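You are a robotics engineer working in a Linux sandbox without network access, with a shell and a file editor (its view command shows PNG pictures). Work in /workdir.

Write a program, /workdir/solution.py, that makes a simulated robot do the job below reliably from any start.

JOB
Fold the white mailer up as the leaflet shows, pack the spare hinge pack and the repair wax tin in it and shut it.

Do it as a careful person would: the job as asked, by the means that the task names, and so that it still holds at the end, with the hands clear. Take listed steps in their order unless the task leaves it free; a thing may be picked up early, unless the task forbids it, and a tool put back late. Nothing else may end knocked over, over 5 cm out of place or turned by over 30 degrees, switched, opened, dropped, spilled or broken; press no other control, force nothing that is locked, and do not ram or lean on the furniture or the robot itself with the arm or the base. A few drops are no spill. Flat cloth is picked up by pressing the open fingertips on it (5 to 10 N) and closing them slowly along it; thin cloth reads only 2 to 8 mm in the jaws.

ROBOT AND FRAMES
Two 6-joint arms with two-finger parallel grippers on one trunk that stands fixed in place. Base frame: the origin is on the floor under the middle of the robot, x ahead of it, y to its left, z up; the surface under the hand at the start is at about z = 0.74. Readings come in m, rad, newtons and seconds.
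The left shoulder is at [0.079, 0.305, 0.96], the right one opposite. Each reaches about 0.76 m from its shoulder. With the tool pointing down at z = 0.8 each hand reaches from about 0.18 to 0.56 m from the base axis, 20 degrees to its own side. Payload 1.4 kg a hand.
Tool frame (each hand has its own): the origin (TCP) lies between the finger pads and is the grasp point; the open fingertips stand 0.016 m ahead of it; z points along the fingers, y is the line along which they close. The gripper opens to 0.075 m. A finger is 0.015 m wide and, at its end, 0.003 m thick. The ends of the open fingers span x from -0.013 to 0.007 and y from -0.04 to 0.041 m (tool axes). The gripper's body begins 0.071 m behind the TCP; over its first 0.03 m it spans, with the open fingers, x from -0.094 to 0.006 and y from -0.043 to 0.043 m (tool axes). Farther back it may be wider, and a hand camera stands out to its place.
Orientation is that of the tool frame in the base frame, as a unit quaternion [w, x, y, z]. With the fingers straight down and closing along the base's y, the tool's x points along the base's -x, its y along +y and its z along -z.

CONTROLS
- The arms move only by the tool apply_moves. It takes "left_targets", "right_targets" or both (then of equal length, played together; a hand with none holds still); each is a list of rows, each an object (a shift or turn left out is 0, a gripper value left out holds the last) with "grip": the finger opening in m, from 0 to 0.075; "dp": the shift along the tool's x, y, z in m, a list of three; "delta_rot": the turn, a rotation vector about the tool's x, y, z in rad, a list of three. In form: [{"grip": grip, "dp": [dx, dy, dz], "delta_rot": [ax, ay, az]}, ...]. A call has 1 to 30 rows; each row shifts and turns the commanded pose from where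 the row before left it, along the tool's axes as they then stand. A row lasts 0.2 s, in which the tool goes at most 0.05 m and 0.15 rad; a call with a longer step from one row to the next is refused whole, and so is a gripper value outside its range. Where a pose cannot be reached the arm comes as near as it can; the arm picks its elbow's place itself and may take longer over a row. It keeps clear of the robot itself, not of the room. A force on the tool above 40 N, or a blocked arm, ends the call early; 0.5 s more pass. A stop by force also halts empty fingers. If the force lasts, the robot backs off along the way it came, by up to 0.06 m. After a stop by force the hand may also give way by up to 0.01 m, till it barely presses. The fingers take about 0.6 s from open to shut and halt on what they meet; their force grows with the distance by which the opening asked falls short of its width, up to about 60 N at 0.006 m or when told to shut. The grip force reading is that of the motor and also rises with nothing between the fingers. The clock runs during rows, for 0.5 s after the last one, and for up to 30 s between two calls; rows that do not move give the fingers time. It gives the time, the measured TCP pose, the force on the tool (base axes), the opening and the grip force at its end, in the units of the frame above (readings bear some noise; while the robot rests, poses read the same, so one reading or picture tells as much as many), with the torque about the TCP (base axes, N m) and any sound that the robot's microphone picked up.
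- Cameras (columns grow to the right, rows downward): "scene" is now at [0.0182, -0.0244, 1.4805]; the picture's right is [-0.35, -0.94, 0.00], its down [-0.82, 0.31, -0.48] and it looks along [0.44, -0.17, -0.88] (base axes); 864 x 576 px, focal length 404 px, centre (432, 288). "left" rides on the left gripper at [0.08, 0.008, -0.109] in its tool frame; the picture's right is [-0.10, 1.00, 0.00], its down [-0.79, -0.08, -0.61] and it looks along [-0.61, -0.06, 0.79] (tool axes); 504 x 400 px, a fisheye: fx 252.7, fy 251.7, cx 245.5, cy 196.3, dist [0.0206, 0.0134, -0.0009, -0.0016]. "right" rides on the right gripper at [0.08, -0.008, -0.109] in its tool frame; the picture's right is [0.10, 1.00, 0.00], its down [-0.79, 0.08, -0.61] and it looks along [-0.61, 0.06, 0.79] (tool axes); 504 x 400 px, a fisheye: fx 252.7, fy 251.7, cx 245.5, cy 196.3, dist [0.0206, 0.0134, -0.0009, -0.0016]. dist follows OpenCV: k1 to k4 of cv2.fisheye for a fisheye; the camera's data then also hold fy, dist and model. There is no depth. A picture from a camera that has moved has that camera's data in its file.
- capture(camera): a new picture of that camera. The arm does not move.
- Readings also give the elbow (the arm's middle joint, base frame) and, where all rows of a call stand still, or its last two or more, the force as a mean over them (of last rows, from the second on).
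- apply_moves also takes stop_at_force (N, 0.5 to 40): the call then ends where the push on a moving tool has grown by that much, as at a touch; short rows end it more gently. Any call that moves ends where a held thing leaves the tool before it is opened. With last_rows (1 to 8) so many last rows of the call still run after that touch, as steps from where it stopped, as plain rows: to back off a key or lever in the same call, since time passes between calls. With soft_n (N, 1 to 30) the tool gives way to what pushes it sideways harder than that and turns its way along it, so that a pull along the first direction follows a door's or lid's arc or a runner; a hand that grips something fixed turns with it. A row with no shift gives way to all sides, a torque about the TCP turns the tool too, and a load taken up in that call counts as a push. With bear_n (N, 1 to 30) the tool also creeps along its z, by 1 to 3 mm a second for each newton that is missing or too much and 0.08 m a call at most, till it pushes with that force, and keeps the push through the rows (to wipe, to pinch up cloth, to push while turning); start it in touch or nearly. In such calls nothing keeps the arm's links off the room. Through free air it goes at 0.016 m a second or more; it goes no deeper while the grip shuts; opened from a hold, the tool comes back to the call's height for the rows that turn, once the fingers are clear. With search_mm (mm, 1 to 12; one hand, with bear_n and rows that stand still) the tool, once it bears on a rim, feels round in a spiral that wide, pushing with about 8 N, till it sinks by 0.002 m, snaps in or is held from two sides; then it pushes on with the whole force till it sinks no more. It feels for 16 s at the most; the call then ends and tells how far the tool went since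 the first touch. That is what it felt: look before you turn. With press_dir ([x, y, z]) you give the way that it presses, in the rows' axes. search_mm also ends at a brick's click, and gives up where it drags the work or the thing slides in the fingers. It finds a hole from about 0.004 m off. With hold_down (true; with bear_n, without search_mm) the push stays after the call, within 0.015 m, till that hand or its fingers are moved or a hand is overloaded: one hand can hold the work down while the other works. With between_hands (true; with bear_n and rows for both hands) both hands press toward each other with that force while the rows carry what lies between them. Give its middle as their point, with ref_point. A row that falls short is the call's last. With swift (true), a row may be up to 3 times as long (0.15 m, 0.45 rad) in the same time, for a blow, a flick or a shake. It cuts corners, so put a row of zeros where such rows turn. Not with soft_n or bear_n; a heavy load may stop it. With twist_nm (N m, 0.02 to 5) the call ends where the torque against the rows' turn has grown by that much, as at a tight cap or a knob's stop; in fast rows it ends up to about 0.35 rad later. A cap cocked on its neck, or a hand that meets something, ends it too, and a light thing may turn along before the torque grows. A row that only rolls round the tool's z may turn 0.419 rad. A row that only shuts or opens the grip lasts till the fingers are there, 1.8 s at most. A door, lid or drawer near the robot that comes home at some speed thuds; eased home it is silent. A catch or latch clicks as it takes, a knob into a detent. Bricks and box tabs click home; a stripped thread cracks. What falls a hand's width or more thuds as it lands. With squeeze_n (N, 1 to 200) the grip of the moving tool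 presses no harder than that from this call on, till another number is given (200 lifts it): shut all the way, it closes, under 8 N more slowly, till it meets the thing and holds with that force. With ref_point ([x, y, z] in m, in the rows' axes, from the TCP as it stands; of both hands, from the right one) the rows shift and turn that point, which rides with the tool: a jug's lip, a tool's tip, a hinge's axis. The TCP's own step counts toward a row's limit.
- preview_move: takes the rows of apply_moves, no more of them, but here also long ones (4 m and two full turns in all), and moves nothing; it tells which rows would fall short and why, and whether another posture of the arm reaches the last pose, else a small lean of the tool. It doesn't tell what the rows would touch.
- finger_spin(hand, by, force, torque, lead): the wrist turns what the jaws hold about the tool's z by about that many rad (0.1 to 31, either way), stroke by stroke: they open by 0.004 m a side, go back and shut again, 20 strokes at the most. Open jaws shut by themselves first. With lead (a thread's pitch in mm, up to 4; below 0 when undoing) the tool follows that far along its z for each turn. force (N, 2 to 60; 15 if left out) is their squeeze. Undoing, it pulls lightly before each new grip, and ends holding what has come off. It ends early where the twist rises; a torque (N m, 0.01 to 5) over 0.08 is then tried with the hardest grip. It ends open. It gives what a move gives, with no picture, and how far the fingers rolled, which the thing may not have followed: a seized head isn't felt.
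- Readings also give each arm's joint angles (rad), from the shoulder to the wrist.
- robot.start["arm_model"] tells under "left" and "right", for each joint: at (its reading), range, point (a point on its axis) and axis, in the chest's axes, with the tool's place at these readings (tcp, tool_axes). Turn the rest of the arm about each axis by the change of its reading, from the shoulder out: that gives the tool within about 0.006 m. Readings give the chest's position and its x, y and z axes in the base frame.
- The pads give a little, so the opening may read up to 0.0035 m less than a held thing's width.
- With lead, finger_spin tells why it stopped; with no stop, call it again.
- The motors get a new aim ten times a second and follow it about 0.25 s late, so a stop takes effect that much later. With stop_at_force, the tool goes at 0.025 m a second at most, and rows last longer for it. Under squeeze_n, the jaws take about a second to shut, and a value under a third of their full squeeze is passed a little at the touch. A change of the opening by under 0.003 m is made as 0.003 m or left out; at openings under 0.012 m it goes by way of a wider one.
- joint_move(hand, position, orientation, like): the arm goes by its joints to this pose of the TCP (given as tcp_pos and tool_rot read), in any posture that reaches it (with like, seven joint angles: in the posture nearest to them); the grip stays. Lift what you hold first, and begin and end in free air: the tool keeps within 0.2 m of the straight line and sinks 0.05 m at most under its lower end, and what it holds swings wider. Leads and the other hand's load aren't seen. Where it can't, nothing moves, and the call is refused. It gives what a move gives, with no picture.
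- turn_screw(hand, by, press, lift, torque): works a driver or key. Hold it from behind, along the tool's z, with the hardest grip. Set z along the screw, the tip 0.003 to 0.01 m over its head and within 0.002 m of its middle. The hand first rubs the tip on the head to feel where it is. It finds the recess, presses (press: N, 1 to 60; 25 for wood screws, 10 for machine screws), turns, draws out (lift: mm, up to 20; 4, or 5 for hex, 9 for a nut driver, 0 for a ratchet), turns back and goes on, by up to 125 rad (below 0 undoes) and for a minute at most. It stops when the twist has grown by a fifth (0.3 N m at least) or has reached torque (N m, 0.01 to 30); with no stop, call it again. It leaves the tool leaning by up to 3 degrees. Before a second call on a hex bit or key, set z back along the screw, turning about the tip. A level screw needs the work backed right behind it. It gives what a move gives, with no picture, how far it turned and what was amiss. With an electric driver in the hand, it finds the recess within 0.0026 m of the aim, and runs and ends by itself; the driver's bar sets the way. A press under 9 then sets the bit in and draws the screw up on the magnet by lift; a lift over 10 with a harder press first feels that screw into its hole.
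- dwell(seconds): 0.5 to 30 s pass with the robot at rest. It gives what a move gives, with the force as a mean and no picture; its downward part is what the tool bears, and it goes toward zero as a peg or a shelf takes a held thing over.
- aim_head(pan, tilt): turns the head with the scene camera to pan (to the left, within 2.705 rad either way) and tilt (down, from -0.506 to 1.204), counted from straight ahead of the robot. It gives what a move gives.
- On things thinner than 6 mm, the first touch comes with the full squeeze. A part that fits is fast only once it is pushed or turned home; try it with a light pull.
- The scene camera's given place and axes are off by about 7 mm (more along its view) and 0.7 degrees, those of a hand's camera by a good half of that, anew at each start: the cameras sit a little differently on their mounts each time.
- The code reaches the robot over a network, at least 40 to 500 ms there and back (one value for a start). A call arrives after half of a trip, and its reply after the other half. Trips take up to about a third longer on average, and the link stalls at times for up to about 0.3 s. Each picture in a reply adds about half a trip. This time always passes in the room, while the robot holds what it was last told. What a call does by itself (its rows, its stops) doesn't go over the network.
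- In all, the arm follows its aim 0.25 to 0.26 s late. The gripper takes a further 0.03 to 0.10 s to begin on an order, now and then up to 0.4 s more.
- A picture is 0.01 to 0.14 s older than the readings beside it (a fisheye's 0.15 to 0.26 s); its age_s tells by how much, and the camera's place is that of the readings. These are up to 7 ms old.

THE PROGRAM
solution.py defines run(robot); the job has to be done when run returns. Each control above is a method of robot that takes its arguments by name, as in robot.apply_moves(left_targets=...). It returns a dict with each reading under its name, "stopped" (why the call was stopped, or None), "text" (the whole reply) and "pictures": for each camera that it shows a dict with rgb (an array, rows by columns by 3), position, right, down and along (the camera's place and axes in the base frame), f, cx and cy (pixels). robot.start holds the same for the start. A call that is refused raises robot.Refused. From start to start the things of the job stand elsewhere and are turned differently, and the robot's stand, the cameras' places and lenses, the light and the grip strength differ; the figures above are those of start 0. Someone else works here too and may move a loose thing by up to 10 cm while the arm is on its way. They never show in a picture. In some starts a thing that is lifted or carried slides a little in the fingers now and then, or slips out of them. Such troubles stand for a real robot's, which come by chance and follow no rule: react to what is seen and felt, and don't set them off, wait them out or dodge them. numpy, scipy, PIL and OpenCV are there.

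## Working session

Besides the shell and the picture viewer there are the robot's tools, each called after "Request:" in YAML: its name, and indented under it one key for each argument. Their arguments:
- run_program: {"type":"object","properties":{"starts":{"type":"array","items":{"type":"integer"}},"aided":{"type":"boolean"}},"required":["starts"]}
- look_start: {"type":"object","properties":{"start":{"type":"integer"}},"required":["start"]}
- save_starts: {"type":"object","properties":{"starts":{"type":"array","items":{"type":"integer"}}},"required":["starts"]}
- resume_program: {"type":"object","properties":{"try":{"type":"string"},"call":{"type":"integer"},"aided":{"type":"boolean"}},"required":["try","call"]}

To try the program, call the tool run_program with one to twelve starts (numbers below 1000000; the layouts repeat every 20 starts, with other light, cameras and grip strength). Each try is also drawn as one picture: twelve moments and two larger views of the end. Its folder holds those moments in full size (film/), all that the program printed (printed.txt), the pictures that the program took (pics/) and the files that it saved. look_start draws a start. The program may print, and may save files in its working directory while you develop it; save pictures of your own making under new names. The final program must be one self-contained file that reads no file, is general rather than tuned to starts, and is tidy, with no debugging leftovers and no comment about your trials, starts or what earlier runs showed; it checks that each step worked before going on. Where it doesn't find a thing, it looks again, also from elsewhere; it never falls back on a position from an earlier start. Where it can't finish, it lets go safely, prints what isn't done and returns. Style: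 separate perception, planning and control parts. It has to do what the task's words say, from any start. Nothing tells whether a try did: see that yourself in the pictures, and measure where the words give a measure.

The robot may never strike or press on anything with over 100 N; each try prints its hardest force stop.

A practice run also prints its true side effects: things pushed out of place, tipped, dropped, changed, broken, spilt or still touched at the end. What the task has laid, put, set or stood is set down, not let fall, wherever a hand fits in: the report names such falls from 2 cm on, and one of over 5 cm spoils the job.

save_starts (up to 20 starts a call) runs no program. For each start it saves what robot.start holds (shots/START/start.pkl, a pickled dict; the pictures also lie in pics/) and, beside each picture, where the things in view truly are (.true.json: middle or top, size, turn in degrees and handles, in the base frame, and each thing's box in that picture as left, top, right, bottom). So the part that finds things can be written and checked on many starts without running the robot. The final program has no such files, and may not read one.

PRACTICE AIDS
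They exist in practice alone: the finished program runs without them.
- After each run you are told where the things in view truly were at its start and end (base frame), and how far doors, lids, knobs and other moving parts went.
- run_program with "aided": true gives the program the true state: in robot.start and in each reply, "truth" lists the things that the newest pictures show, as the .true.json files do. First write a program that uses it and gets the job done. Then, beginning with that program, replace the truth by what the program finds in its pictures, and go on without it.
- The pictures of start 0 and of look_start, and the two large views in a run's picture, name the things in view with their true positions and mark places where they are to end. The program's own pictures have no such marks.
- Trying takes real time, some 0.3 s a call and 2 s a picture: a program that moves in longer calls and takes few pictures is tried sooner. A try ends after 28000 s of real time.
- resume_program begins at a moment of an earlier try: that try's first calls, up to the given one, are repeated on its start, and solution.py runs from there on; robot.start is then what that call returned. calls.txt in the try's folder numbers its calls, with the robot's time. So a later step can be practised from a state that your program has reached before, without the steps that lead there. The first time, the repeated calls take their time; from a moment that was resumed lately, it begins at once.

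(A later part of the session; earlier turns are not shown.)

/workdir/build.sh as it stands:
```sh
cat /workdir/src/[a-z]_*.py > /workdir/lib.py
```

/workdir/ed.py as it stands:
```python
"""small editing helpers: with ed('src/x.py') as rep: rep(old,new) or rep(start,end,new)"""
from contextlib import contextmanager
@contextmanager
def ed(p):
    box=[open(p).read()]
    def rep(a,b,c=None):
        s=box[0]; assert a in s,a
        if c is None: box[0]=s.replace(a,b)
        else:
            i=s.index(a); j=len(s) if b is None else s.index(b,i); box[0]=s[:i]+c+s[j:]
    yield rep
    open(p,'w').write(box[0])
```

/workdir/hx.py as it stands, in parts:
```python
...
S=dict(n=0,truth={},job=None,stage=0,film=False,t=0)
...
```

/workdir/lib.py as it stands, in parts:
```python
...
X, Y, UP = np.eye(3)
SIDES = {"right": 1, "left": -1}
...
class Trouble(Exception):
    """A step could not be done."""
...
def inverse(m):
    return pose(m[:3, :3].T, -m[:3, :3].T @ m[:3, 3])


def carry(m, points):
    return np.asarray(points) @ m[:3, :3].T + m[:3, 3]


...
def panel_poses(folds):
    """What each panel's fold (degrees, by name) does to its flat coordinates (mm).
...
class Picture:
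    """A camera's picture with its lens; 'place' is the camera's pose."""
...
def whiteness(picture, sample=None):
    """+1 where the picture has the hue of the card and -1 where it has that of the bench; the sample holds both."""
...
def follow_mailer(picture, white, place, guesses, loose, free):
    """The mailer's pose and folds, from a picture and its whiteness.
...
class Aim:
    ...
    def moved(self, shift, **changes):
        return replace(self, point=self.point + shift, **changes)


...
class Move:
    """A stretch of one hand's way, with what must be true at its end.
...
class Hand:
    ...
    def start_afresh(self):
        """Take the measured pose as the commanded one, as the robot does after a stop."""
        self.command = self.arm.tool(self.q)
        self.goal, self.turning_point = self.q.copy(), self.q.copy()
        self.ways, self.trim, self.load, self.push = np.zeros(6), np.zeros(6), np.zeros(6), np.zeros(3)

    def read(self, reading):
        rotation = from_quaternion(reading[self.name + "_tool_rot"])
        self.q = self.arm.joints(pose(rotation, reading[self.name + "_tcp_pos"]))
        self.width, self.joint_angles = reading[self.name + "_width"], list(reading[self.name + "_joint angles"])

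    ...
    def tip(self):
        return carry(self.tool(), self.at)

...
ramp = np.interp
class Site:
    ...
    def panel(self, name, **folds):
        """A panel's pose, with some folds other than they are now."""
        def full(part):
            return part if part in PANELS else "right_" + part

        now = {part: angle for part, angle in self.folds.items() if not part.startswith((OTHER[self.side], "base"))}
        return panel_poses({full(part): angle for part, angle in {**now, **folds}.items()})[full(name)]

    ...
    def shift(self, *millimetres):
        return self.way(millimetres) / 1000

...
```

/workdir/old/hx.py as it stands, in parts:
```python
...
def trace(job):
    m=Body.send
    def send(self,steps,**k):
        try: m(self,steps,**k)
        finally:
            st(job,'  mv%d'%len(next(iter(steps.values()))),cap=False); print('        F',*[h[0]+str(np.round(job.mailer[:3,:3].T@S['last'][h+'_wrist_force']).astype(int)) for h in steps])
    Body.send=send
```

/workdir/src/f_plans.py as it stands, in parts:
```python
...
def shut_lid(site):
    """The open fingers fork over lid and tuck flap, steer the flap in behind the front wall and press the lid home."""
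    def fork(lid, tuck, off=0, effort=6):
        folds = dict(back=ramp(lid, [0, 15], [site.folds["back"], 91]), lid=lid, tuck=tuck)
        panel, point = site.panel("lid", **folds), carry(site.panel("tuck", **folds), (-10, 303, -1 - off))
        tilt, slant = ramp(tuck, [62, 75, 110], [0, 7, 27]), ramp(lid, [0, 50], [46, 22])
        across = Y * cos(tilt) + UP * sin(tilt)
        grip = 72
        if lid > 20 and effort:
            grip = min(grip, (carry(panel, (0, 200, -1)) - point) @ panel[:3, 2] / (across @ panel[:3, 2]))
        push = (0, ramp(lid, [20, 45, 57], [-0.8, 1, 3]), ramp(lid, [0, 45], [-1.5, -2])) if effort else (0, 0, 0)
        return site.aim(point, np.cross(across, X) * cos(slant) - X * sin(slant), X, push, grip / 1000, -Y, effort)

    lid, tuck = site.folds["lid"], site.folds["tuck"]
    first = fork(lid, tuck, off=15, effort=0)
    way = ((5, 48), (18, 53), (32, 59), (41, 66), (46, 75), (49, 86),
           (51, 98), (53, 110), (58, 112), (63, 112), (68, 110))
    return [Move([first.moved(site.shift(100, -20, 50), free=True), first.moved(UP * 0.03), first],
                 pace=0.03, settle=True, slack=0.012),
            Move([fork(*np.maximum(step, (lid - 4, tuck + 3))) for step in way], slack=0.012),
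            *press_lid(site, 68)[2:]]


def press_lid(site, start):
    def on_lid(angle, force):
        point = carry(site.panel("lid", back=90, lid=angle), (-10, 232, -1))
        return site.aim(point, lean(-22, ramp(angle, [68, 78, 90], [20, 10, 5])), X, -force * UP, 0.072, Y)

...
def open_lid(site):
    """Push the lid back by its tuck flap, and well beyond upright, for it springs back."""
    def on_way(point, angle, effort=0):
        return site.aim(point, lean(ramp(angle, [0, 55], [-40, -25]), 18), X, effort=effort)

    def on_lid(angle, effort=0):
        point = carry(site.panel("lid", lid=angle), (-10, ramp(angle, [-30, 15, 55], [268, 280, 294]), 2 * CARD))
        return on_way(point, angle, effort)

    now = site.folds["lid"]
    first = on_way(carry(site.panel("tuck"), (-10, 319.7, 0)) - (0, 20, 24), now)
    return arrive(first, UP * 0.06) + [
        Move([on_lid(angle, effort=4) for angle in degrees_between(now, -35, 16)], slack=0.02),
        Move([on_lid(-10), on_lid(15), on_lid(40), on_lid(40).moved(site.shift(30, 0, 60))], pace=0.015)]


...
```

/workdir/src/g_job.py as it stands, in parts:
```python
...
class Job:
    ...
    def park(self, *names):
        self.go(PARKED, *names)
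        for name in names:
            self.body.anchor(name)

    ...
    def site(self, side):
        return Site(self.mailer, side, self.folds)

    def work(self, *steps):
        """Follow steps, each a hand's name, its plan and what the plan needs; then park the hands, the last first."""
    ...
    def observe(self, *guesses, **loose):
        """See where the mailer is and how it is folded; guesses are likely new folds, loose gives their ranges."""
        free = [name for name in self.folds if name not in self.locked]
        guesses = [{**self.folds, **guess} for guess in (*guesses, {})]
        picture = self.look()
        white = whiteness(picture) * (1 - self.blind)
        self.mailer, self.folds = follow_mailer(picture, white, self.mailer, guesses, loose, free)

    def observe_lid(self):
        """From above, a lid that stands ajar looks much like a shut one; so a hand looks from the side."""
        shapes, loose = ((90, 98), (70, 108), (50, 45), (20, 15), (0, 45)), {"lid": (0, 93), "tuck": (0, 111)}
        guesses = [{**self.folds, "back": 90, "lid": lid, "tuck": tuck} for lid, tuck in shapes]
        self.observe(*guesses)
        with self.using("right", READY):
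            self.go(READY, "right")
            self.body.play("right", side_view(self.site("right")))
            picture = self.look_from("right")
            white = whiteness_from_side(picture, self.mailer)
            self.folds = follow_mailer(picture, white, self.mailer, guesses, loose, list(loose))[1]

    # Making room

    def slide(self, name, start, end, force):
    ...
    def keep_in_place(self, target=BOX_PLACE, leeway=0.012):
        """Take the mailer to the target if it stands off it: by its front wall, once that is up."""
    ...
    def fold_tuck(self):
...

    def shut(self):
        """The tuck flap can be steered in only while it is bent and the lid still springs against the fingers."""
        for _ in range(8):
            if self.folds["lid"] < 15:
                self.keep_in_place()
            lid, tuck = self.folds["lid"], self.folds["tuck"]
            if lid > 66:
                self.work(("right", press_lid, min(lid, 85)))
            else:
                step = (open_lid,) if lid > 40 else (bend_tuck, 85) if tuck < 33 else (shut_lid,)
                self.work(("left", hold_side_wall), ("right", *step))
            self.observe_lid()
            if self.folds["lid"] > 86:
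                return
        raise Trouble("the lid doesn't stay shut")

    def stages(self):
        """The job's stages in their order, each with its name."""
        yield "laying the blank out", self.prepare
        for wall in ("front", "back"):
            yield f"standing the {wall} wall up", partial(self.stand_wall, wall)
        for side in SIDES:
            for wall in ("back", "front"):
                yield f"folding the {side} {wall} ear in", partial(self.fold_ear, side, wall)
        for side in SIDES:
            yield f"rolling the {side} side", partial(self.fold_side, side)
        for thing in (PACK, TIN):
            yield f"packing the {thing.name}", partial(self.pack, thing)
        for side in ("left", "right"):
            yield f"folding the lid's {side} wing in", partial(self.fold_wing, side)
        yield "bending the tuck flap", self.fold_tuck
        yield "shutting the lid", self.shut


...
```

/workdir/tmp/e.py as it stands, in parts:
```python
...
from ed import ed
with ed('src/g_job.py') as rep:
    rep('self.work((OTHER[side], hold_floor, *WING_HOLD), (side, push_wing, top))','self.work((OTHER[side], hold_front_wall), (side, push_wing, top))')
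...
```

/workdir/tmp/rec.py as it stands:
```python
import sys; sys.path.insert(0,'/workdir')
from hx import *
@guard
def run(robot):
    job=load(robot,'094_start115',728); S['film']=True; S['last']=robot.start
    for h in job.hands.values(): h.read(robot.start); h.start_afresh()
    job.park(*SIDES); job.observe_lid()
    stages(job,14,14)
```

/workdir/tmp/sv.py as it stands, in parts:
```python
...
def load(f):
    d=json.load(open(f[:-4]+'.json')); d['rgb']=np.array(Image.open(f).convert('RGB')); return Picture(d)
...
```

```bash
cd /workdir && cp final_092.py solution.py; cat runs/100_start115/trace.txt | sed 's/  */ /g; s/lt94//; s/li8[56]//' | grep -v 'm[0-3] l\[' | head -90
```

```text
 see 405,0,-79(-1,4,-0) m0 L56?
 734 m0 r[190,22,160] m[0,2,0] P[0,0,0] F[-2,-6,0] w74.8 g0 T31   @406,-4,741,-79
 back 737 r[228,22,195] m[1,3,1] P[0,0,0] F[-4,-7,-2] w74.8 g0 T31   @406,-4,741,-79
 side L56 T113 {'lid': 55, 'tuck': 31}
741 r open_lid
 752 m4 l[106,-13,62] m[7,-1,-6] P[0,0,-22] F[6,-2,26] w9.5 g4 T31   @406,-4,741,-79
 755 m0 r[-2,-82,114] m[8,-9,-3] P[0,0,0] F[0,-1,3] w0.0 g43 L66 T43   @406,-4,741,-79
 760 m1 r[-5,-79,61] m[5,-5,-5] P[0,0,0] F[1,-4,-1] w0.0 g43 L87 T50   @406,-4,741,-79
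 764 r[-9,-69,153] m[1,2,-1] P[2,-3,2] F[1,-1,1] w0.0 g44 T40   @406,-4,741,-79
 768 r[-10,-36,185] m[-1,5,2] P[2,-3,1] F[-2,4,0] w0.0 g43 T40   @406,-4,741,-79
 772 r[-8,-4,199] m[2,0,-2] P[2,-4,1] F[-3,5,1] w0.0 g44 T40   @406,-4,741,-79
 774 r[-11,37,210] m[-1,2,0] P[2,-4,1] F[1,-6,-2] w0.0 g43 T40   @406,-4,741,-79
 777 r[-11,75,210] m[-1,2,0] P[2,-3,1] F[-2,6,1] w0.0 g43 T40   @406,-4,741,-79
 780 r[-8,113,199] m[2,4,0] P[1,-4,1] F[-2,7,1] w0.0 g43 T40   @406,-5,741,-79
 784 r[-9,147,185] m[0,6,4] P[1,-4,-1] F[-3,6,1] w0.0 g43 T40   @406,-5,741,-79
 786 m3 r[10,-16,256] m[-10,23,12] P[0,0,0] F[-1,0,-2] w0.0 g43 T40   @406,-5,741,-79
 back 788 r[46,-15,345] m[-6,26,14] P[0,0,0] F[-1,0,-2] w0.0 g43 T40   @406,-5,741,-79
 back 793 l[150,-21,137] m[-6,4,1] P[0,0,0] F[-1,0,-3] w8.8 g0 T40   @406,-5,741,-79
 see 406,-1,-79(-0,4,-0) m0 T41?
 800 m0 r[190,22,159] m[0,2,-1] P[0,0,0] F[-2,-6,-1] w74.6 g0   @406,-5,741,-79
 back 803 r[228,21,191] m[0,3,-1] P[0,0,0] F[-2,-6,-1] w74.6 g0   @406,-5,741,-79
 side L55 T40 {'lid': 55, 'tuck': 40}
807 r open_lid
 817 m4 l[109,-14,62] m[10,-2,-6] P[0,0,-22] F[6,-2,25] w9.5 g5   @406,-5,741,-79
 820 m0 r[-9,-121,173] m[1,-3,-1] P[0,0,0] F[-3,2,1] w0.0 g43   @406,-5,741,-79
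 823 m1 r[-10,-118,122] m[0,0,0] P[0,0,0] F[-1,0,2] w0.0 g43   @406,-5,741,-79
 826 r[-11,-71,156] m[-1,-2,0] P[1,3,-1] F[1,-6,1] w0.0 g43 L40 T63   @407,-5,741,-79
 829 r[-10,-35,185] m[-1,3,1] P[1,1,0] F[-3,3,0] w0.0 g43 L26   @407,-5,741,-79
 831 r[-9,0,202] m[1,2,0] P[1,0,0] F[1,-6,-2] w0.0 g43 L12   @407,-5,741,-79
 833 r[-10,37,210] m[0,0,0] P[1,0,0] F[2,-6,-2] w0.0 g43 L0 T36   @407,-5,741,-79
 835 r[-9,76,209] m[1,1,0] P[1,0,0] F[1,-5,-2] w0.0 g43 L-12 T35   @407,-5,741,-79
 837 r[-10,110,199] m[-1,1,0] P[1,0,0] F[1,-8,-1] w0.0 g43 L-23 T33   @407,-5,741,-79
 839 r[-10,139,180] m[0,-2,0] P[1,0,0] F[1,-8,-3] w0.0 g43 L-33 T31   @407,-5,741,-79
 841 m3 r[17,-36,248] m[-3,2,4] P[0,0,0] F[-1,-1,-2] w0.0 g42 L-5 T31   @407,-5,741,-79
 back 843 r[57,-56,326] m[-2,5,3] P[0,0,0] F[-1,-1,-3] w0.0 g43 L-5 T31   @407,-5,741,-79
 back 848 l[155,-22,139] m[-3,5,3] P[0,0,0] F[-1,0,-3] w8.8 g0 L-5 T31   @407,-5,741,-79
 see 405,-0,-80(-2,5,-1) m0 B86? L-3? T45?
 855 m0 r[191,21,160] m[1,2,0] P[0,0,0] F[-2,-4,-1] w75.0 g0 B89 L-5 T31   @407,-5,741,-79
 back 858 r[229,20,194] m[1,2,0] P[0,0,0] F[-3,-5,-1] w75.0 g0 L-5 T31   @407,-5,741,-79
 side L-1 T6 {'lid': -5, 'tuck': 31}
862 l hold_front_wall
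 876 m4 l[79,-71,41] m[3,-2,-2] P[0,0,-6] F[1,1,8] w2.4 g56 L-5 T31   @389,-3,741,-89
 back 879 l[110,-63,128] m[-7,1,5] P[0,0,0] F[-1,-1,-2] w22.4 g0 L-5 T31   @389,-3,741,-89
 see 388,1,-90(-1,4,-1) m0 F90? T9?
884 r bend_tuck 85
 895 m4 l[104,-13,63] m[5,-1,-5] P[0,0,-22] F[7,-4,26] w9.0 g4 L-5 T31 rw90   @390,-4,741,-89
 899 m0 r[66,55,227] m[0,0,0] P[0,0,0] F[1,0,2] w51.3 g0 L-5 T31 rw90   @390,-4,741,-89
 901 m1 r[66,58,230] m[0,3,3] P[0,0,0] F[2,0,4] w2.0 g56 T12 rw90   @390,-5,741,-89
 904 m2 r[66,29,199] m[0,-3,1] P[0,0,0] F[2,-1,5] w2.0 g56 T81 rw90   @390,-5,741,-89
 906 m3 r[103,24,231] m[1,0,2] P[0,0,0] F[-1,4,-2] w34.7 g0 T43 rw90   @390,-5,741,-89
 back 908 r[184,-4,261] m[1,3,2] P[0,0,0] F[-4,-3,0] w34.7 g0 T43 rw90   @390,-5,741,-89
 back 913 l[149,-20,138] m[-5,6,0] P[0,0,0] F[-1,1,-3] w8.2 g0 T43 rw90   @390,-5,741,-89
 see 389,-0,-90(-1,5,-1) m0 T44?
 920 m0 r[190,20,161] m[0,0,1] P[0,0,0] F[-1,-5,0] w74.6 g0   @390,-5,741,-89
 back 923 r[258,17,223] m[1,3,2] P[0,0,0] F[-2,-4,-2] w74.6 g0 T43 rw90   @390,-5,741,-89
 side L3 T39 {'lid': 2, 'tuck': 43}
927 r shut_lid
 937 m4 l[109,-18,61] m[10,-6,-7] P[0,0,-22] F[5,-1,26] w9.2 g5 T43 rw90   @390,-5,741,-89
 941 m0 r[-10,44,239] m[0,1,0] P[0,0,0] F[-2,7,2] w71.7 g0 T43 rw90   @390,-5,741,-89
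 944 r[-11,22,224] m[-1,0,2] P[-1,0,-1] F[2,-5,-2] w71.7 g0 L10 T43 rw90   @390,-5,741,-89
 946 r[-10,-17,205] m[0,-1,0] P[-1,0,-1] F[-2,5,1] w71.7 g0 L25 T44 rw90   @390,-5,741,-89
 949 r[-12,-47,176] m[-2,1,0] P[0,-1,-2] F[-3,5,1] w44.9 g0 L39 T48 rw90   @390,-5,741,-89
 953 r[-10,-62,155] m[0,1,3] P[-2,3,-3] F[-1,-1,0] w51.9 g0 L46 T55 rw90   @390,-5,741,-89
 955 r[-9,-67,134] m[1,0,0] P[-2,3,-4] F[-2,1,3] w55.3 g1 L52 T65 rw90   @390,-5,741,-89
 958 r[-9,-67,120] m[0,-2,-1] P[-2,4,-3] F[-3,-2,2] w55.3 g1 L56 T76 rw90   @390,-5,741,-89
 960 r[-8,-62,110] m[1,-2,-1] P[-3,5,-4] F[-2,-2,2] w52.5 g2 L59 T88 rw90   @390,-5,741,-89
 962 r[-9,-51,103] m[1,2,0] P[-3,6,-4] F[-3,-1,2] w49.8 g1 L61 T107 rw90   @390,-5,741,-89
 964 r[-9,-52,92] m[1,3,0] P[-4,4,-3] F[1,-5,6] w49.8 g1 L65 T111 rw90   @390,-5,741,-89
 968 r[-14,-56,83] m[-5,0,2] P[-1,4,-3] F[0,-2,3] w52.9 g1 L67 T108 rw90   @390,-5,741,-89
 972 r[-12,-57,72] m[-2,1,1] P[2,5,-3] F[0,-7,3] w56.3 g2 L71 T110 rw90   @391,-5,741,-89
 974 m2 r[-5,-22,107] m[4,4,1] P[0,0,-3] F[0,2,-2] w72.4 g1 L68 T102 rw90   @391,-5,741,-89
 976 m3 r[-5,-30,87] m[5,2,-3] P[0,0,-4] F[3,-2,2] w72.4 g1 L80 T98 rw90   @391,-5,741,-89
 978 m4 r[-4,-34,67] m[6,0,-2] P[0,0,-5] F[4,-2,5] w72.2 g0 L91 T88 rw90   @391,-5,741,-89
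 980 m5 r[-4,-38,64] m[6,-3,-1] P[0,0,-12] F[-1,-1,19] w72.2 g0 L91 T88 rw90   @391,-5,741,-89
 982 m6 r[-3,-33,68] m[6,2,2] P[0,0,0] F[1,-2,10] w72.1 g0 L91 T88 rw90   @391,-5,741,-89
 back 984 r[27,-38,155] m[-3,2,4] P[0,0,0] F[0,-1,-3] w72.2 g0 L91 T88 rw90   @391,-5,741,-89
 back 989 l[157,-27,138] m[-1,4,2] P[0,0,0] F[-1,0,-1] w8.2 g0 L91 T88 rw90   @391,-6,741,-89
 see 389,-2,-89(-2,4,-0) m0 F87? L60? T108?
 996 m0 r[190,21,161] m[0,1,1] P[0,0,0] F[-1,-4,-1] w75.0 g0 F90 L91 T88 rw90   @391,-6,741,-89
 back 999 r[259,19,222] m[2,4,1] P[0,0,0] F[-3,-4,-1] w75.0 g0   @391,-6,741,-89
 side L92 T75 {'lid': 91, 'tuck': 88}
END 1003 t2418 @391,-6,741,-89
```

```bash
cd /workdir
cat > tmp/tk.py <<'E'
import sys,pickle,glob,re; sys.path.insert(0,'/workdir')
from lib import *
for d in sorted(glob.glob('/workdir/runs/089*')+glob.glob('/workdir/runs/09[019]*')+glob.glob('/workdir/runs/10[0-9]_*')):
    last=None
    for f in sorted(glob.glob(d+'/[os][0-9]*.pkl'),key=lambda f:int(f[-8:-4])):
        s=pickle.load(open(f,'rb'))
        if f[-9]=='o': last=s; continue
        if last is None: continue
        T={k:s['truth'].get(v,{}).get('now') for k,v in (('lid','lid'),('tuck','tuck flap'))}
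        if T['lid']>66: continue
        p=Picture(last); p.place=last['head']; blind=np.unpackbits(last['blind'])[:p.blue.size].reshape(p.blue.shape)
        white=whiteness(p)*(1-blind); free=[n for n in last['folds'] if n not in last['locked']]
        folds=dict(last['folds'],lid=s['folds']['lid'],tuck=45)
        pl,fo=follow_mailer(p,white,last['mailer'],[folds],{'tuck':(-10,80)},free)
        print(f[14:],'true',T,'side',round(s['folds']['lid']),round(s['folds']['tuck']),'head',round(fo['lid']),round(fo['tuck']),round(fo['back']))
E
python tmp/tk.py
```

```text
089_start38/s0788.pkl true {'lid': 25.8, 'tuck': 40.9} side 28 41 head 26 43 90
090_start38/s0794.pkl true {'lid': 35.4, 'tuck': 59.6} side 36 58 head 36 58 90
099_start115/s0741.pkl true {'lid': 55.2, 'tuck': 30.8} side 57 29 head 56 36 91
099_start115/s0818.pkl true {'lid': 55.8, 'tuck': 33.9} side 57 32 head 56 36 91
100_start115/s0741.pkl true {'lid': 55.2, 'tuck': 30.8} side 56 113 head 56 36 91
100_start115/s0807.pkl true {'lid': 55.1, 'tuck': 40.1} side 55 40 head 56 40 90
100_start115/s0862.pkl true {'lid': -5.2, 'tuck': 31.0} side -1 6 head -1 29 86
100_start115/s0927.pkl true {'lid': 2.5, 'tuck': 42.8} side 3 39 head 3 26 91
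```

```bash
cd /workdir && cat > tmp/dn.py <<'E'
import sys,re; sys.path.insert(0,'/workdir')
from lib import *
for d in sys.argv[1:]:
    L=open(f'/workdir/runs/{d}/trace.txt').read().split('shut_lid')[-1].split('\n'); print(d); out=[]
    for l in L:
        m=re.search(r'^\s+(\d+) r\[(-?\d+),(-?\d+),(-?\d+)\] m\[(.*?)\] P\[(.*?)\].* L(\d+)(?: T(\d+))?.*@(\S+)',l)
        if m and m[8]:
            P=panel_poses(dict(back=91,lid=int(m[7]),tuck=int(m[8])))
            p=carry(inverse(P['tuck']),np.array([int(m[i]) for i in (2,3,4)],float)); tip=carry(P['tuck'],(0,319.7,0))
            out.append(f'  ({m[3]},{m[4]}) L{m[7]} T{m[8]} d{p[1]-260.8:.0f} n{-p[2]:.0f} tip({tip[1]:.0f},{tip[2]:.0f}) P[{m[6]}] {m[9]}')
    print('\n'.join(out))
E
python tmp/dn.py 094_start115 093_start55 093_start117 100_start115
```

```text
094_start115
  (25,222) L8 T45 d32 n9 tip(-2,230) P[0,0,-1] 391,-3,741,-86
  (-14,204) L22 T48 d33 n7 tip(-40,206) P[0,-1,-1] 391,-3,741,-86
  (-48,178) L34 T54 d39 n3 tip(-68,175) P[-1,-1,-2] 391,-3,741,-86
  (-66,149) L45 T62 d39 n3 tip(-84,140) P[-1,3,0] 391,-3,741,-86
  (-68,130) L50 T75 d37 n3 tip(-84,115) P[-3,3,-4] 391,-4,741,-86
  (-71,114) L56 T78 d36 n2 tip(-86,96) P[-3,5,-4] 391,-4,741,-86
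  (-63,100) L60 T94 d33 n-0 tip(-74,76) P[-3,5,-3] 391,-4,741,-86
  (-53,97) L60 T110 d33 n-2 tip(-59,71) P[-3,5,-3] 391,-4,741,-86
  (-54,89) L64 T112 d32 n-1 tip(-57,62) P[-3,4,-3] 391,-4,741,-86
  (-54,80) L67 T111 d35 n-3 tip(-57,56) P[-2,3,-2] 391,-4,741,-86
  (-57,72) L70 T109 d37 n-2 tip(-59,50) P[0,1,-1] 391,-4,741,-86
093_start55
  (23,224) L6 T44 d39 n4 tip(5,233) P[0,-1,-1] 387,-8,741,-90
  (-12,206) L21 T46 d34 n6 tip(-37,210) P[0,-1,-1] 387,-8,741,-90
  (-45,179) L34 T55 d36 n5 tip(-68,174) P[-1,-1,-2] 387,-8,741,-90
  (-65,149) L46 T58 d36 n2 tip(-87,141) P[-2,3,-3] 387,-8,741,-90
  (-68,131) L51 T68 d35 n1 tip(-88,118) P[-2,4,-3] 387,-8,741,-90
  (-70,113) L58 T75 d32 n1 tip(-89,93) P[-2,5,-4] 387,-8,741,-90
  (-63,103) L61 T89 d28 n-1 tip(-79,76) P[-2,5,-3] 387,-8,741,-90
  (-53,97) L62 T108 d28 n-3 tip(-61,67) P[-3,5,-3] 387,-8,741,-90
  (-53,88) L66 T108 d29 n-5 tip(-60,59) P[-2,4,-2] 388,-8,741,-90
  (-55,80) L69 T108 d31 n-4 tip(-60,52) P[-2,4,-2] 388,-8,741,-90
  (-58,73) L70 T106 d36 n-2 tip(-62,50) P[-1,4,-2] 388,-8,741,-90
093_start117
  (19,223) L7 T47 d39 n6 tip(-0,230) P[-1,-1,-2] 397,-5,741,-90
  (-45,177) L33 T59 d38 n4 tip(-66,172) P[-1,0,-2] 397,-5,741,-90
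  (-65,150) L45 T62 d37 n4 tip(-84,140) P[-2,1,-2] 397,-5,741,-90
  (-69,128) L52 T74 d35 n4 tip(-86,110) P[-3,4,-3] 397,-5,741,-90
  (-67,114) L55 T87 d35 n4 tip(-79,93) P[-3,4,-3] 397,-5,741,-90
  (-60,105) L57 T100 d34 n2 tip(-68,81) P[-4,4,-3] 397,-5,741,-90
  (-54,97) L59 T114 d35 n2 tip(-54,73) P[-4,5,-3] 397,-5,741,-90
  (-54,92) L58 T113 d42 n1 tip(-55,75) P[-1,3,-3] 397,-6,741,-90
  (-54,83) L62 T116 d42 n2 tip(-53,66) P[1,2,-4] 397,-6,741,-90
  (-57,72) L68 T112 d41 n1 tip(-56,54) P[1,2,-4] 397,-6,741,-90
100_start115
  (22,224) L10 T43 d33 n12 tip(-6,229) P[-1,0,-1] 390,-5,741,-89
  (-17,205) L25 T44 d32 n11 tip(-46,204) P[-1,0,-1] 390,-5,741,-89
  (-47,176) L39 T48 d29 n8 tip(-77,169) P[0,-1,-2] 390,-5,741,-89
  (-62,155) L46 T55 d32 n6 tip(-87,144) P[-2,3,-3] 390,-5,741,-89
  (-67,134) L52 T65 d30 n3 tip(-91,118) P[-2,3,-4] 390,-5,741,-89
  (-67,120) L56 T76 d29 n2 tip(-87,98) P[-2,4,-3] 390,-5,741,-89
  (-62,110) L59 T88 d26 n0 tip(-79,82) P[-3,5,-4] 390,-5,741,-89
  (-51,103) L61 T107 d24 n-4 tip(-62,70) P[-3,6,-4] 390,-5,741,-89
  (-52,92) L65 T111 d27 n-4 tip(-58,60) P[-4,4,-3] 390,-5,741,-89
  (-56,83) L67 T108 d32 n-2 tip(-60,56) P[-1,4,-3] 390,-5,741,-89
  (-57,72) L71 T110 d34 n-1 tip(-57,48) P[2,5,-3] 391,-5,741,-89
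```

```bash
cd /workdir && python - <<'E'
from ed import ed
with ed('src/f_plans.py') as rep:
    rep('''        panel, point = site.panel("lid", **folds), carry(site.panel("tuck", **folds), (-10, 303, -1 - off))
        tilt, slant = ramp(tuck, [62, 75, 110], [0, 7, 27]), ramp(lid, [0, 50], [46, 22])
''','''        panel = site.panel("lid", **folds)
        point = carry(site.panel("tuck", **folds), (-10, ramp(lid, [53, 66], [309, 303]), -1 - off))
        tilt, slant = ramp(tuck, [62, 75, 110], [0, 7, 27]), ramp(lid, [0, 18, 50], [44, 28, 22])
''')
    rep('''    way = ((5, 48), (18, 53), (32, 59), (41, 66), (46, 75), (49, 86),
           (51, 98), (53, 110), (58, 112), (63, 112), (68, 110))
    return [Move([first.moved(site.shift(100, -20, 50), free=True), first.moved(UP * 0.03), first],
''','''    way = ((5, 44), (18, 48), (31, 55), (40, 64), (45, 74), (48, 85),
           (50, 96), (53, 108), (58, 111), (63, 111), (68, 110))
    return [Move([first.moved(site.shift(100, -20, 50), free=True), first.moved(site.shift(25, 0, 20)), first],
''')
    rep("(lid - 4, tuck + 3)","(lid + 3, tuck + 2)")
    rep('''first = on_way(carry(site.panel("tuck"), (-10, 319.7, 0)) - (0, 20, 24), now)''','''first = on_way(carry(site.panel("tuck", tuck=35), (-10, 319.7, 0)) - (0, 20, 35), now)''')
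    rep("ramp(angle, [68, 78, 90], [20, 10, 5])","ramp(angle, [68, 78, 90], [20, 10, 5])")
with ed('src/g_job.py') as rep:
    i=open('src/g_job.py').read(); a=i.index('    def shut(self):'); b=i.index('    def stages(self):')
    rep(i[a:b],'''    def reopen_lid(self):
        """The tuck flap can be steered in only while the lid still springs against the fingers."""
        for _ in range(3):
            self.work(("left", hold_side_wall), ("right", open_lid))
            self.observe_lid()
            if self.folds["lid"] < 20:
                return self.fold_tuck()
        raise Trouble("the half-shut lid can't be opened again")

    def shut(self):
        for _ in range(5):
            if self.folds["lid"] > 62:
                self.work(("right", press_lid, min(self.folds["lid"], 85)))
            else:
                if self.folds["lid"] > 33:
                    self.reopen_lid()
                if self.folds["lid"] < 20:
                    self.keep_in_place()
                self.work(("left", hold_side_wall), ("right", shut_lid))
            self.observe_lid()
            if self.folds["lid"] > 86:
                return
        raise Trouble("the lid doesn't stay shut")

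''')
    rep('''((90, 98), (70, 108), (50, 45), (20, 15), (0, 45)), {"lid": (0, 93), "tuck": (0, 111)}''','''((90, 98), (70, 108), (52, 45), (0, 45)), {"lid": (0, 93), "tuck": (30, 110)}''')
    rep('''            self.folds = follow_mailer(picture, white, self.mailer, guesses, loose, list(loose))[1]
''','''            self.folds = follow_mailer(picture, white, self.mailer, guesses, loose, list(loose))[1]
        if self.folds["lid"] < 40:
            self.observe({"tuck": 45}, tuck=(10, 80))
''')
E
sh build.sh; timeout 570 python t7.py shut open | cut -c1-200
cat > solution.py <<'E'
import sys; sys.path.insert(0,'/workdir')
from hx import *
@guard
def run(robot):
    job=load(robot,'094_start115',728); S['film']=True; S['last']=robot.start
    for h in job.hands.values(): h.read(robot.start); h.start_afresh()
    job.park(*SIDES); job.observe()
    job.work(("left", hold_side_wall), ("right", shut_lid))
E
cp solution.py tmp/nom.py
```

```text
shut         rlean=3(m0)
open         
open         
```

Request:
resume_program:
  try: "092_start115"
  call: 724
  aided: true

```text
start 115: the program ran to its end; ended at 1908 s after 79 calls; force stops 0; side effects: none; picture: runs/101_start115/film.png
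truly, at the start (base frame, m): white mailer middle [0.412, -0.143, 0.741], turned -120.0 degrees; spare hinge pack middle [0.57, 0.234, 0.75], turned -9.0 degrees; white mailer inside top [0.415, -0.145, 0.743], turned -120.0 degrees; repair wax tin middle [0.539, -0.463, 0.749], turned 162.0 degrees; white mailer right inner wall middle [0.306, -0.326, 0.741], turned to 0.0 degrees (shut 90.0, open 0.0); white mailer right wall top middle [0.324, -0.296, 0.741], turned to 0.0 degrees (shut 90.0, open 0.0); white mailer right outer wall middle [0.342, -0.265, 0.741], turned to 0.0 degrees (shut 90.0, open 0.0); white mailer right back ear middle [0.429, -0.308, 0.741], turned to 0.0 degrees (shut 90.0, open 0.0); white mailer right front ear middle [0.26, -0.211, 0.741], turned to -0.0 degrees (shut 90.0, open 0.0); white mailer right lid wing middle [0.523, -0.347, 0.741], turned to 0.0 degrees (shut 90.0, open 0.0)
truly, at the end (base frame, m): white mailer middle [0.462, 0.007, 0.741], turned -78.0 degrees; spare hinge pack middle [0.452, 0.046, 0.753], turned 12.0 degrees; white mailer inside top [0.466, 0.008, 0.743], turned -78.0 degrees; repair wax tin middle [0.468, -0.038, 0.752], turned 179.0 degrees
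truly, parts that move: white mailer right inner wall turns from 90 (shut) to 0 (open) degrees: 0 at the start, 0 to 89 on the way, 89 at the end; white mailer right wall top turns from 90 (shut) to 0 (open) degrees: 0 at the start, 0 to 90.4 on the way, 90.3 at the end; white mailer right outer wall turns from 90 (shut) to 0 (open) degrees: 0 at the start, 0 to 89.6 on the way, 89.6 at the end; white mailer right back ear turns from 90 (shut) to 0 (open) degrees: 0 at the start, 0 to 0 on the way, 0 at the end; white mailer right front ear turns from 90 (shut) to 0 (open) degrees: -0 at the start, -0 to -0 on the way, -0 at the end; white mailer right lid wing turns from 90 (shut) to 0 (open) degrees: 0 at the start, 0 to 90.3 on the way, 90.1 at the end; white mailer left lid wing turns from 90 (shut) to 0 (open) degrees: 91.8 at the start, 91.6 to 91.9 on the way, 91.9 at the end; white mailer left wall top turns from 90 (shut) to 0 (open) degrees: 92.2 at the start, 92.2 to 94.1 on the way, 93.5 at the end
```

```bash
cd /workdir && cp final_092.py solution.py; grep -E 'm0 r|m4 l|back|held|TROUBLE' runs/101_start115/trace.txt; python tmp/dn.py 101_start115
```

```text
      744 m4 l[105,-16,63] m[6,-4,-5] P[0,0,-22] F[6,-4,26] w9.7 g5 lt94 li86 @391,-4,741,-86
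      747 m0 r[-10,51,243] m[0,-1,-2] P[0,0,0] F[-1,2,3] w71.6 g0 lt94 li86 @391,-4,741,-86
  ! 775 stopped in row 5 (right hand): the held thing left the tool; the commanded pose is now the measured one
      back 798 r[48,-60,121] m[-2,4,3] P[0,0,0] F[0,0,-2] w71.7 g0 L47 lt94 li86 @460,6,741,-77
      back 803 l[137,35,212] m[-12,35,67] P[0,0,0] F[-1,0,-3] w8.8 g0 L37 lt94 li86 @462,7,741,-78
101_start115
  (20,226) L8 T48 d38 n11 tip(-4,228) P[0,0,0] 391,-4,741,-86
  (-58,181) L32 T56 d53 n4 tip(-64,178) P[-3,1,-4] 391,-4,741,-86
  (-81,157) L54 T34 d41 n14 tip(-100,143) P[-3,4,-6] 392,-4,741,-86
  (-89,135) L62 T32 d38 n12 tip(-109,122) P[-3,6,-5] 393,-4,741,-85
  (-76,128) L59 T45 d29 n3 tip(-104,117) P[-3,5,-5] 404,-4,741,-83
  (-81,102) L73 T33 d21 n5 tip(-116,86) P[-3,7,-4] 410,-3,741,-82
  (-56,88) L68 T42 d9 n-25 tip(-111,93) P[-3,2,-3] 454,4,741,-78
  (-59,79) L73 T42 d10 n-22 tip(-113,78) P[-3,2,-3] 454,4,741,-78
  (-57,72) L75 T42 d9 n-26 tip(-113,71) P[-3,2,-4] 458,5,741,-77
```

```bash
cd /workdir && sed 's/  */ /g; s/lt94//; s/li8[56]//' runs/101_start115/trace.txt | tail -32; grep -h "left the tool" runs/0[6-9]*/trace.txt | sed 's/ *! [0-9]* //; s/row [0-9]*/row/' | sort | uniq -c; grep -B3 -A6 "left the tool" runs/087_start3[68]/trace.txt | cut -c1-150 | sed 's/  */ /g' | head -50
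```

```text
 see 390,2,-86(-1,5,-0) m0 
732 r shut_lid
 734 m0 l[136,-29,115] m[3,-9,-2] P[0,0,0] F[-1,0,2] w8.8 g0 li87 @391,-3,741,-86
 738 m1 l[104,-13,74] m[0,0,-1] P[0,0,0] F[0,1,2] w8.8 g0 li87 @391,-3,741,-86
 740 m2 l[102,-14,69] m[3,-2,1] P[0,0,-3] F[6,-6,9] w9.0 g0 li87 @391,-4,741,-86
 742 m3 l[102,-14,68] m[3,-2,0] P[0,0,-8] F[6,-5,14] w9.2 g2 li87 @391,-4,741,-86
 744 m4 l[105,-16,63] m[6,-4,-5] P[0,0,-22] F[6,-4,26] w9.7 g5   @391,-4,741,-86
 747 m0 r[-10,51,243] m[0,-1,-2] P[0,0,0] F[-1,2,3] w71.6 g0   @391,-4,741,-86
 750 r[-9,20,226] m[1,-2,-3] P[0,0,0] F[-2,7,2] w71.6 g0 L8 T48   @391,-4,741,-86
 753 r[-11,-20,210] m[-2,1,0] P[1,-2,0] F[0,1,3] w71.6 g0 T50   @391,-4,741,-86
 757 r[-4,-58,181] m[6,-6,0] P[-3,1,-4] F[2,-1,6] w47.4 g0 L32 T56   @391,-4,741,-86
 761 r[-5,-81,157] m[5,-14,3] P[-3,4,-6] F[7,-12,8] w58.5 g0 B85 L54 T34   @392,-4,741,-86
 765 r[-4,-89,135] m[6,-18,1] P[-3,6,-5] F[6,-14,7] w62.7 g8 B85 L62 T32   @393,-4,741,-85
 769 r[-2,-76,128] m[8,-7,8] P[-3,5,-5] F[7,-12,6] w63.1 g10 B85 L59 T45   @404,-4,741,-83
 773 r[2,-81,102] m[12,-17,-7] P[-3,7,-4] F[3,-11,3] w61.4 g17 B85 L73 T33   @410,-3,741,-82
 ! 775 stopped in row 5 (right hand): the held thing left the tool; the commanded pose is now the measured one
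 778 r[-14,-62,98] m[-5,-5,1] P[0,-1,-4] F[-3,4,-1] w56.8 g1 L65   @452,4,741,-78
 782 r[-9,-56,88] m[1,0,0] P[-3,2,-3] F[4,-3,2] w53.7 g0 L68 T42   @454,4,741,-78
 784 r[-10,-59,79] m[0,-1,-1] P[-3,2,-3] F[1,-1,4] w53.6 g0 L73 T42   @454,4,741,-78
 786 r[-10,-57,72] m[0,2,2] P[-3,2,-4] F[0,-1,4] w56.6 g0 L75 T42   @458,5,741,-77
 788 m2 r[-2,-32,98] m[8,-6,-8] P[0,0,-3] F[0,0,-2] w71.7 g0 L69 T42   @459,6,741,-77
 790 m3 r[2,-41,78] m[12,-9,-12] P[0,0,-4] F[3,-2,0] w71.7 g0 L74 T43   @459,6,741,-77
 792 m4 r[8,-49,54] m[17,-15,-15] P[0,0,-5] F[2,-3,1] w71.6 g0 L72 T45   @459,6,741,-77
 794 m5 r[25,-70,28] m[35,-35,-37] P[0,0,-12] F[-1,0,3] w71.6 g0 L65 T45   @459,6,741,-77
 796 m6 r[16,-56,34] m[26,-22,-31] P[0,0,0] F[1,-1,-2] w71.6 g0 L60 T55   @460,6,741,-77
 back 798 r[48,-60,121] m[-2,4,3] P[0,0,0] F[0,0,-2] w71.7 g0 L47   @460,6,741,-77
 back 803 l[137,35,212] m[-12,35,67] P[0,0,0] F[-1,0,-3] w8.8 g0 L37   @462,7,741,-78
      2 stopped in row (left hand): the held thing left the tool; the commanded pose is now the measured one
      5 stopped in row (right hand): the held thing left the tool; the commanded pose is now the measured one
```

```bash
cd /workdir && for f in $(grep -l -E "left the tool|stopped" runs/0[7-9]*/trace.txt); do echo == $f; grep -B4 -A9 -E "left the tool|! [0-9]+ stopped" $f | cut -c1-170 | sed 's/  */ /g' | head -16; done | head -120
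```

```text
== runs/070_start0/trace.txt
 967 m0 r[216,-21,75] m[1,-1,0] P[0,0,0] F[1,0,2] w75.0 
 side L-1 T30 {'lid': 91, 'tuck': 0}
972 l hold_front_wall
 974 m0 l[66,-71,103] m[4,-3,0] P[0,0,0] F[1,0,2] w35.0 
 ! 977 stopped in row 2 (left hand): the force on the tool passed its limit at 46 N (the readings are from after the stop); the commanded pose is now the measured one
 977 m1 l[63,-71,68] m[0,0,0] P[0,0,0] F[0,-2,10] w34.7 
 see 330,62,-116(-58,66,-23) m20 F93? B94?
982 l hold_front_wall
 984 m0 l[63,-67,103] m[1,-2,0] P[0,0,0] F[1,0,2] w35.0 
 988 m1 l[62,-69,68] m[0,-4,17] P[0,0,0] F[2,-3,13] w34.7 
 ! 989 stopped in row 3 (left hand): the force on the tool passed its limit at 40 N (the readings are from after the stop); the commanded pose is now the measured one
 989 m2 l[59,-62,71] m[0,0,0] P[0,0,0] F[1,-1,6] w0.0 
 see 344,53,-108(-44,57,-15) m25 F100? B101?
994 l hold_front_wall
 996 m0 l[66,-63,104] m[4,-3,1] P[0,0,0] F[1,0,2] w35.0 
 ! 999 stopped in row 2 (left hand): the force on the tool passed its limit at 43 N (the readings are from after the stop); the commanded pose is now the measured one
== runs/071_start0/trace.txt
 side L41 T44 {'lid': 40, 'tuck': 64}
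1049 r pl
 1051 m0 r[-5,-28,145] m[5,-2,-2] P[0,0,0] F[6,-3,-1] w71.7 L49 T63 @431,103,741,-99
 1056 m1 r[-15,-26,119] m[-5,0,4] P[0,0,0] F[4,-5,5] w73.3 L63 T53 @439,106,741,-100
 ! 1058 stopped in row 4 (right hand): the held thing left the tool; the commanded pose is now the measured one
 1059 m2 r[-9,-34,82] m[1,-8,-25] P[0,0,-3] F[-2,0,4] w71.5 L84 T19 @448,100,741,-99
 1061 m3 r[-7,-34,71] m[3,0,-8] P[0,0,-3] F[-1,-2,12] w71.0 L88 T18 @449,99,741,-99
 back 1063 r[33,-55,134] m[8,7,-16] P[0,0,0] F[-4,2,0] w70.9 L58 T40 @448,98,741,-98
 see 443,96,-98(-5,-2,-0) m68 L52? T51(41)
 1070 m0 r[190,18,159] m[0,-2,-1] P[0,0,0] F[0,-5,0] w73.9 T41 rw89 @448,98,741,-98
 back 1073 r[254,17,222] m[-3,4,2] P[0,0,0] F[0,0,-2] w73.9 @448,98,741,-98
 side L54 T41 {'lid': 54, 'tuck': 41}
1077 r press_lid 80
 1079 m0 r[-6,-36,124] m[4,-3,-3] P[0,0,0] F[5,-3,0] w73.9 L61 T48 @449,99,741,-99
== runs/077_start12/trace.txt
545 pack left
 549 m0 l[419,6,33] m[1,1,1] P[0,0,0] F[0,0,2] w74.8 
 550 m1 l[419,5,8] m[1,0,1] P[0,0,0] F[-1,1,2] w74.8 
 551 m2 l[418,6,7] m[0,1,0] P[0,0,0] F[0,1,6] w51.5 
 ! 552 stopped in row 4 (left hand): the held thing left the tool; the commanded pose is now the measured one
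 552 m3 l[418,5,33] m[0,0,0] P[0,0,0] F[-1,0,-2] w40.9 
 554 m0 l[260,20,30] m[-1,0,0] P[0,0,0] F[0,-4,1] w0.0 
 555 m1 l[261,11,4] m[1,-8,-3] P[0,0,-2] F[-1,0,6] w0.0 
 556 m2 l[287,11,7] m[27,-9,0] P[0,0,0] F[7,-4,13] w74.1 
 see 389,-2,-89(-1,-2,-1) m84 
 566 m0 l[419,6,32] m[0,0,0] P[0,0,0] F[1,-1,2] w75.0 
 567 m1 l[419,6,8] m[1,1,1] P[0,0,0] F[0,0,2] w75.0 
 568 m2 l[418,5,6] m[0,0,-1] P[0,0,0] F[-1,1,4] w51.3 
 569 m3 l[417,3,29] m[-2,-2,-3] P[0,0,0] F[-1,-1,-5] w51.3 
== runs/077_start9/trace.txt
 541 m3 r[45,-3,5] m[0,-3,2] P[0,0,-8] F[3,-5,12] w0.0 
 542 m4 r[45,-6,2] m[0,-6,0] P[0,0,-18] F[2,-5,23] w0.0 
 544 m0 l[276,-8,62] m[4,-3,-2] P[0,0,0] F[-2,-4,-1] w0.0 
 546 m1 l[273,-3,12] m[1,1,0] P[0,0,0] F[1,0,2] w0.0 
 ! 547 stopped in row 5 (left hand): the force on the tool passed its limit at 40 N (the readings are from after the stop); the commanded pose is now the measured one
 547 m2 l[247,-4,7] m[0,0,0] P[0,0,0] F[-1,-1,0] w0.0 
 see 391,8,-91(2,1,-0) m71 lo6? li3
556 l roll_side
 558 m0 r[65,-47,89] m[5,-4,-3] P[0,0,0] F[1,1,2] w0.0 
 561 m1 r[47,-4,9] m[0,0,-1] P[0,0,0] F[-1,0,2] w0.0 
 562 m2 r[46,-3,6] m[1,-3,3] P[0,0,-3] F[3,-5,10] w0.0 
 563 m3 r[46,-4,4] m[1,-4,2] P[0,0,-8] F[4,-5,15] w0.0 
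 564 m4 r[47,-6,3] m[2,-6,0] P[0,0,-18] F[3,-3,24] w0.0 
 566 m0 l[277,-11,63] m[5,-6,-2] P[0,0,0] F[-1,-4,1] w0.0 
== runs/083_start15/trace.txt
 617 m0 l[426,15,32] m[0,-1,0] P[0,0,0] F[0,0,2] w75.0 g0 
 618 m1 l[425,14,7] m[-1,-3,0] P[0,0,0] F[-1,-1,2] w75.0 g0 
 619 m2 l[425,15,7] m[-1,-1,0] P[0,0,0] F[0,-1,4] w51.5 g14 
 620 m3 l[424,14,28] m[-2,-3,-4] P[0,0,0] F[-1,0,-4] w51.5 g15 
 ! 621 stopped in row 7 (left hand): the held thing left the tool; the commanded pose is now the measured one
 621 m4 l[308,-6,33] m[0,0,0] P[0,0,0] F[1,0,0] w23.5 g0 
 see 398,-2,-91(-1,5,-1) m56 
 633 m0 l[387,-1,32] m[1,0,0] P[0,0,0] F[1,0,1] w75.0 g0 
 634 m1 l[387,-1,6] m[1,0,-1] P[0,0,0] F[1,0,3] w75.0 g0 
 635 m2 l[387,-1,6] m[1,1,-1] P[0,0,0] F[2,0,6] w51.5 g14 
 636 m3 l[386,-4,28] m[0,-2,-4] P[0,0,0] F[1,-1,-5] w51.5 g14 
 640 m4 l[37,10,84] m[-1,0,-1] P[0,0,0] F[-4,3,-3] w51.5 g14 
 641 m5 l[37,9,22] m[-1,-1,2] P[0,0,0] F[0,0,1] w51.5 g15 
 642 m6 l[40,5,10] m[2,-5,0] P[0,0,-2] F[1,0,3] w51.5 g14 
== runs/083_start24/trace.txt
 896 m3 r[52,-9,79] m[-7,-4,-5] P[-2,0,-3] F[4,-4,0] w68.9 g0 
 897 m4 r[54,-9,63] m[-1,-4,-6] P[-1,0,-3] F[0,1,2] w68.9 g0 
 898 m5 r[62,-8,39] m[3,-3,-4] P[0,0,-2] F[0,1,3] w53.9 g0 
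 899 m6 r[72,-5,21] m[0,0,3] P[0,0,0] F[-1,0,3] w39.6 g1 
 ! 900 stopped in row 3 (right hand): the held thing left the tool; the commanded pose is now the measured one
 901 m7 r[95,-4,17] m[1,1,5] P[0,0,0] F[4,-4,4] w31.0 g2 
 902 m0 l[34,-13,156] m[-27,30,64] P[0,0,0] F[-3,3,1] w0.0 g44 
 903 m0 r[103,-5,14] m[-2,0,1] P[0,0,0] F[-3,3,-1] w8.6 g29 
 904 m1 r[104,-6,19] m[-2,-1,0] P[0,0,0] F[0,0,-3] w11.9 g1 
 905 m2 r[105,-7,19] m[0,-2,0] P[0,0,0] F[1,-1,0] w9.0 g10 
 906 m3 r[105,-11,14] m[0,-6,-3] P[0,0,-8] F[0,-2,8] w9.0 g9 
 907 m4 r[106,-13,9] m[0,-8,-6] P[0,0,-16] F[-1,0,17] w9.2 g11 
 908 m5 r[106,-10,10] m[0,-5,-5] P[0,0,-4] F[0,-1,8] w9.0 g10 
 909 m6 r[109,-8,15] m[-3,-3,0] P[0,0,0] F[-2,2,-2] w75.0 g0 
--
 930 m1 r[158,-5,50] m[1,0,0] P[0,0,0] F[0,0,2] w71.9 g0 
```

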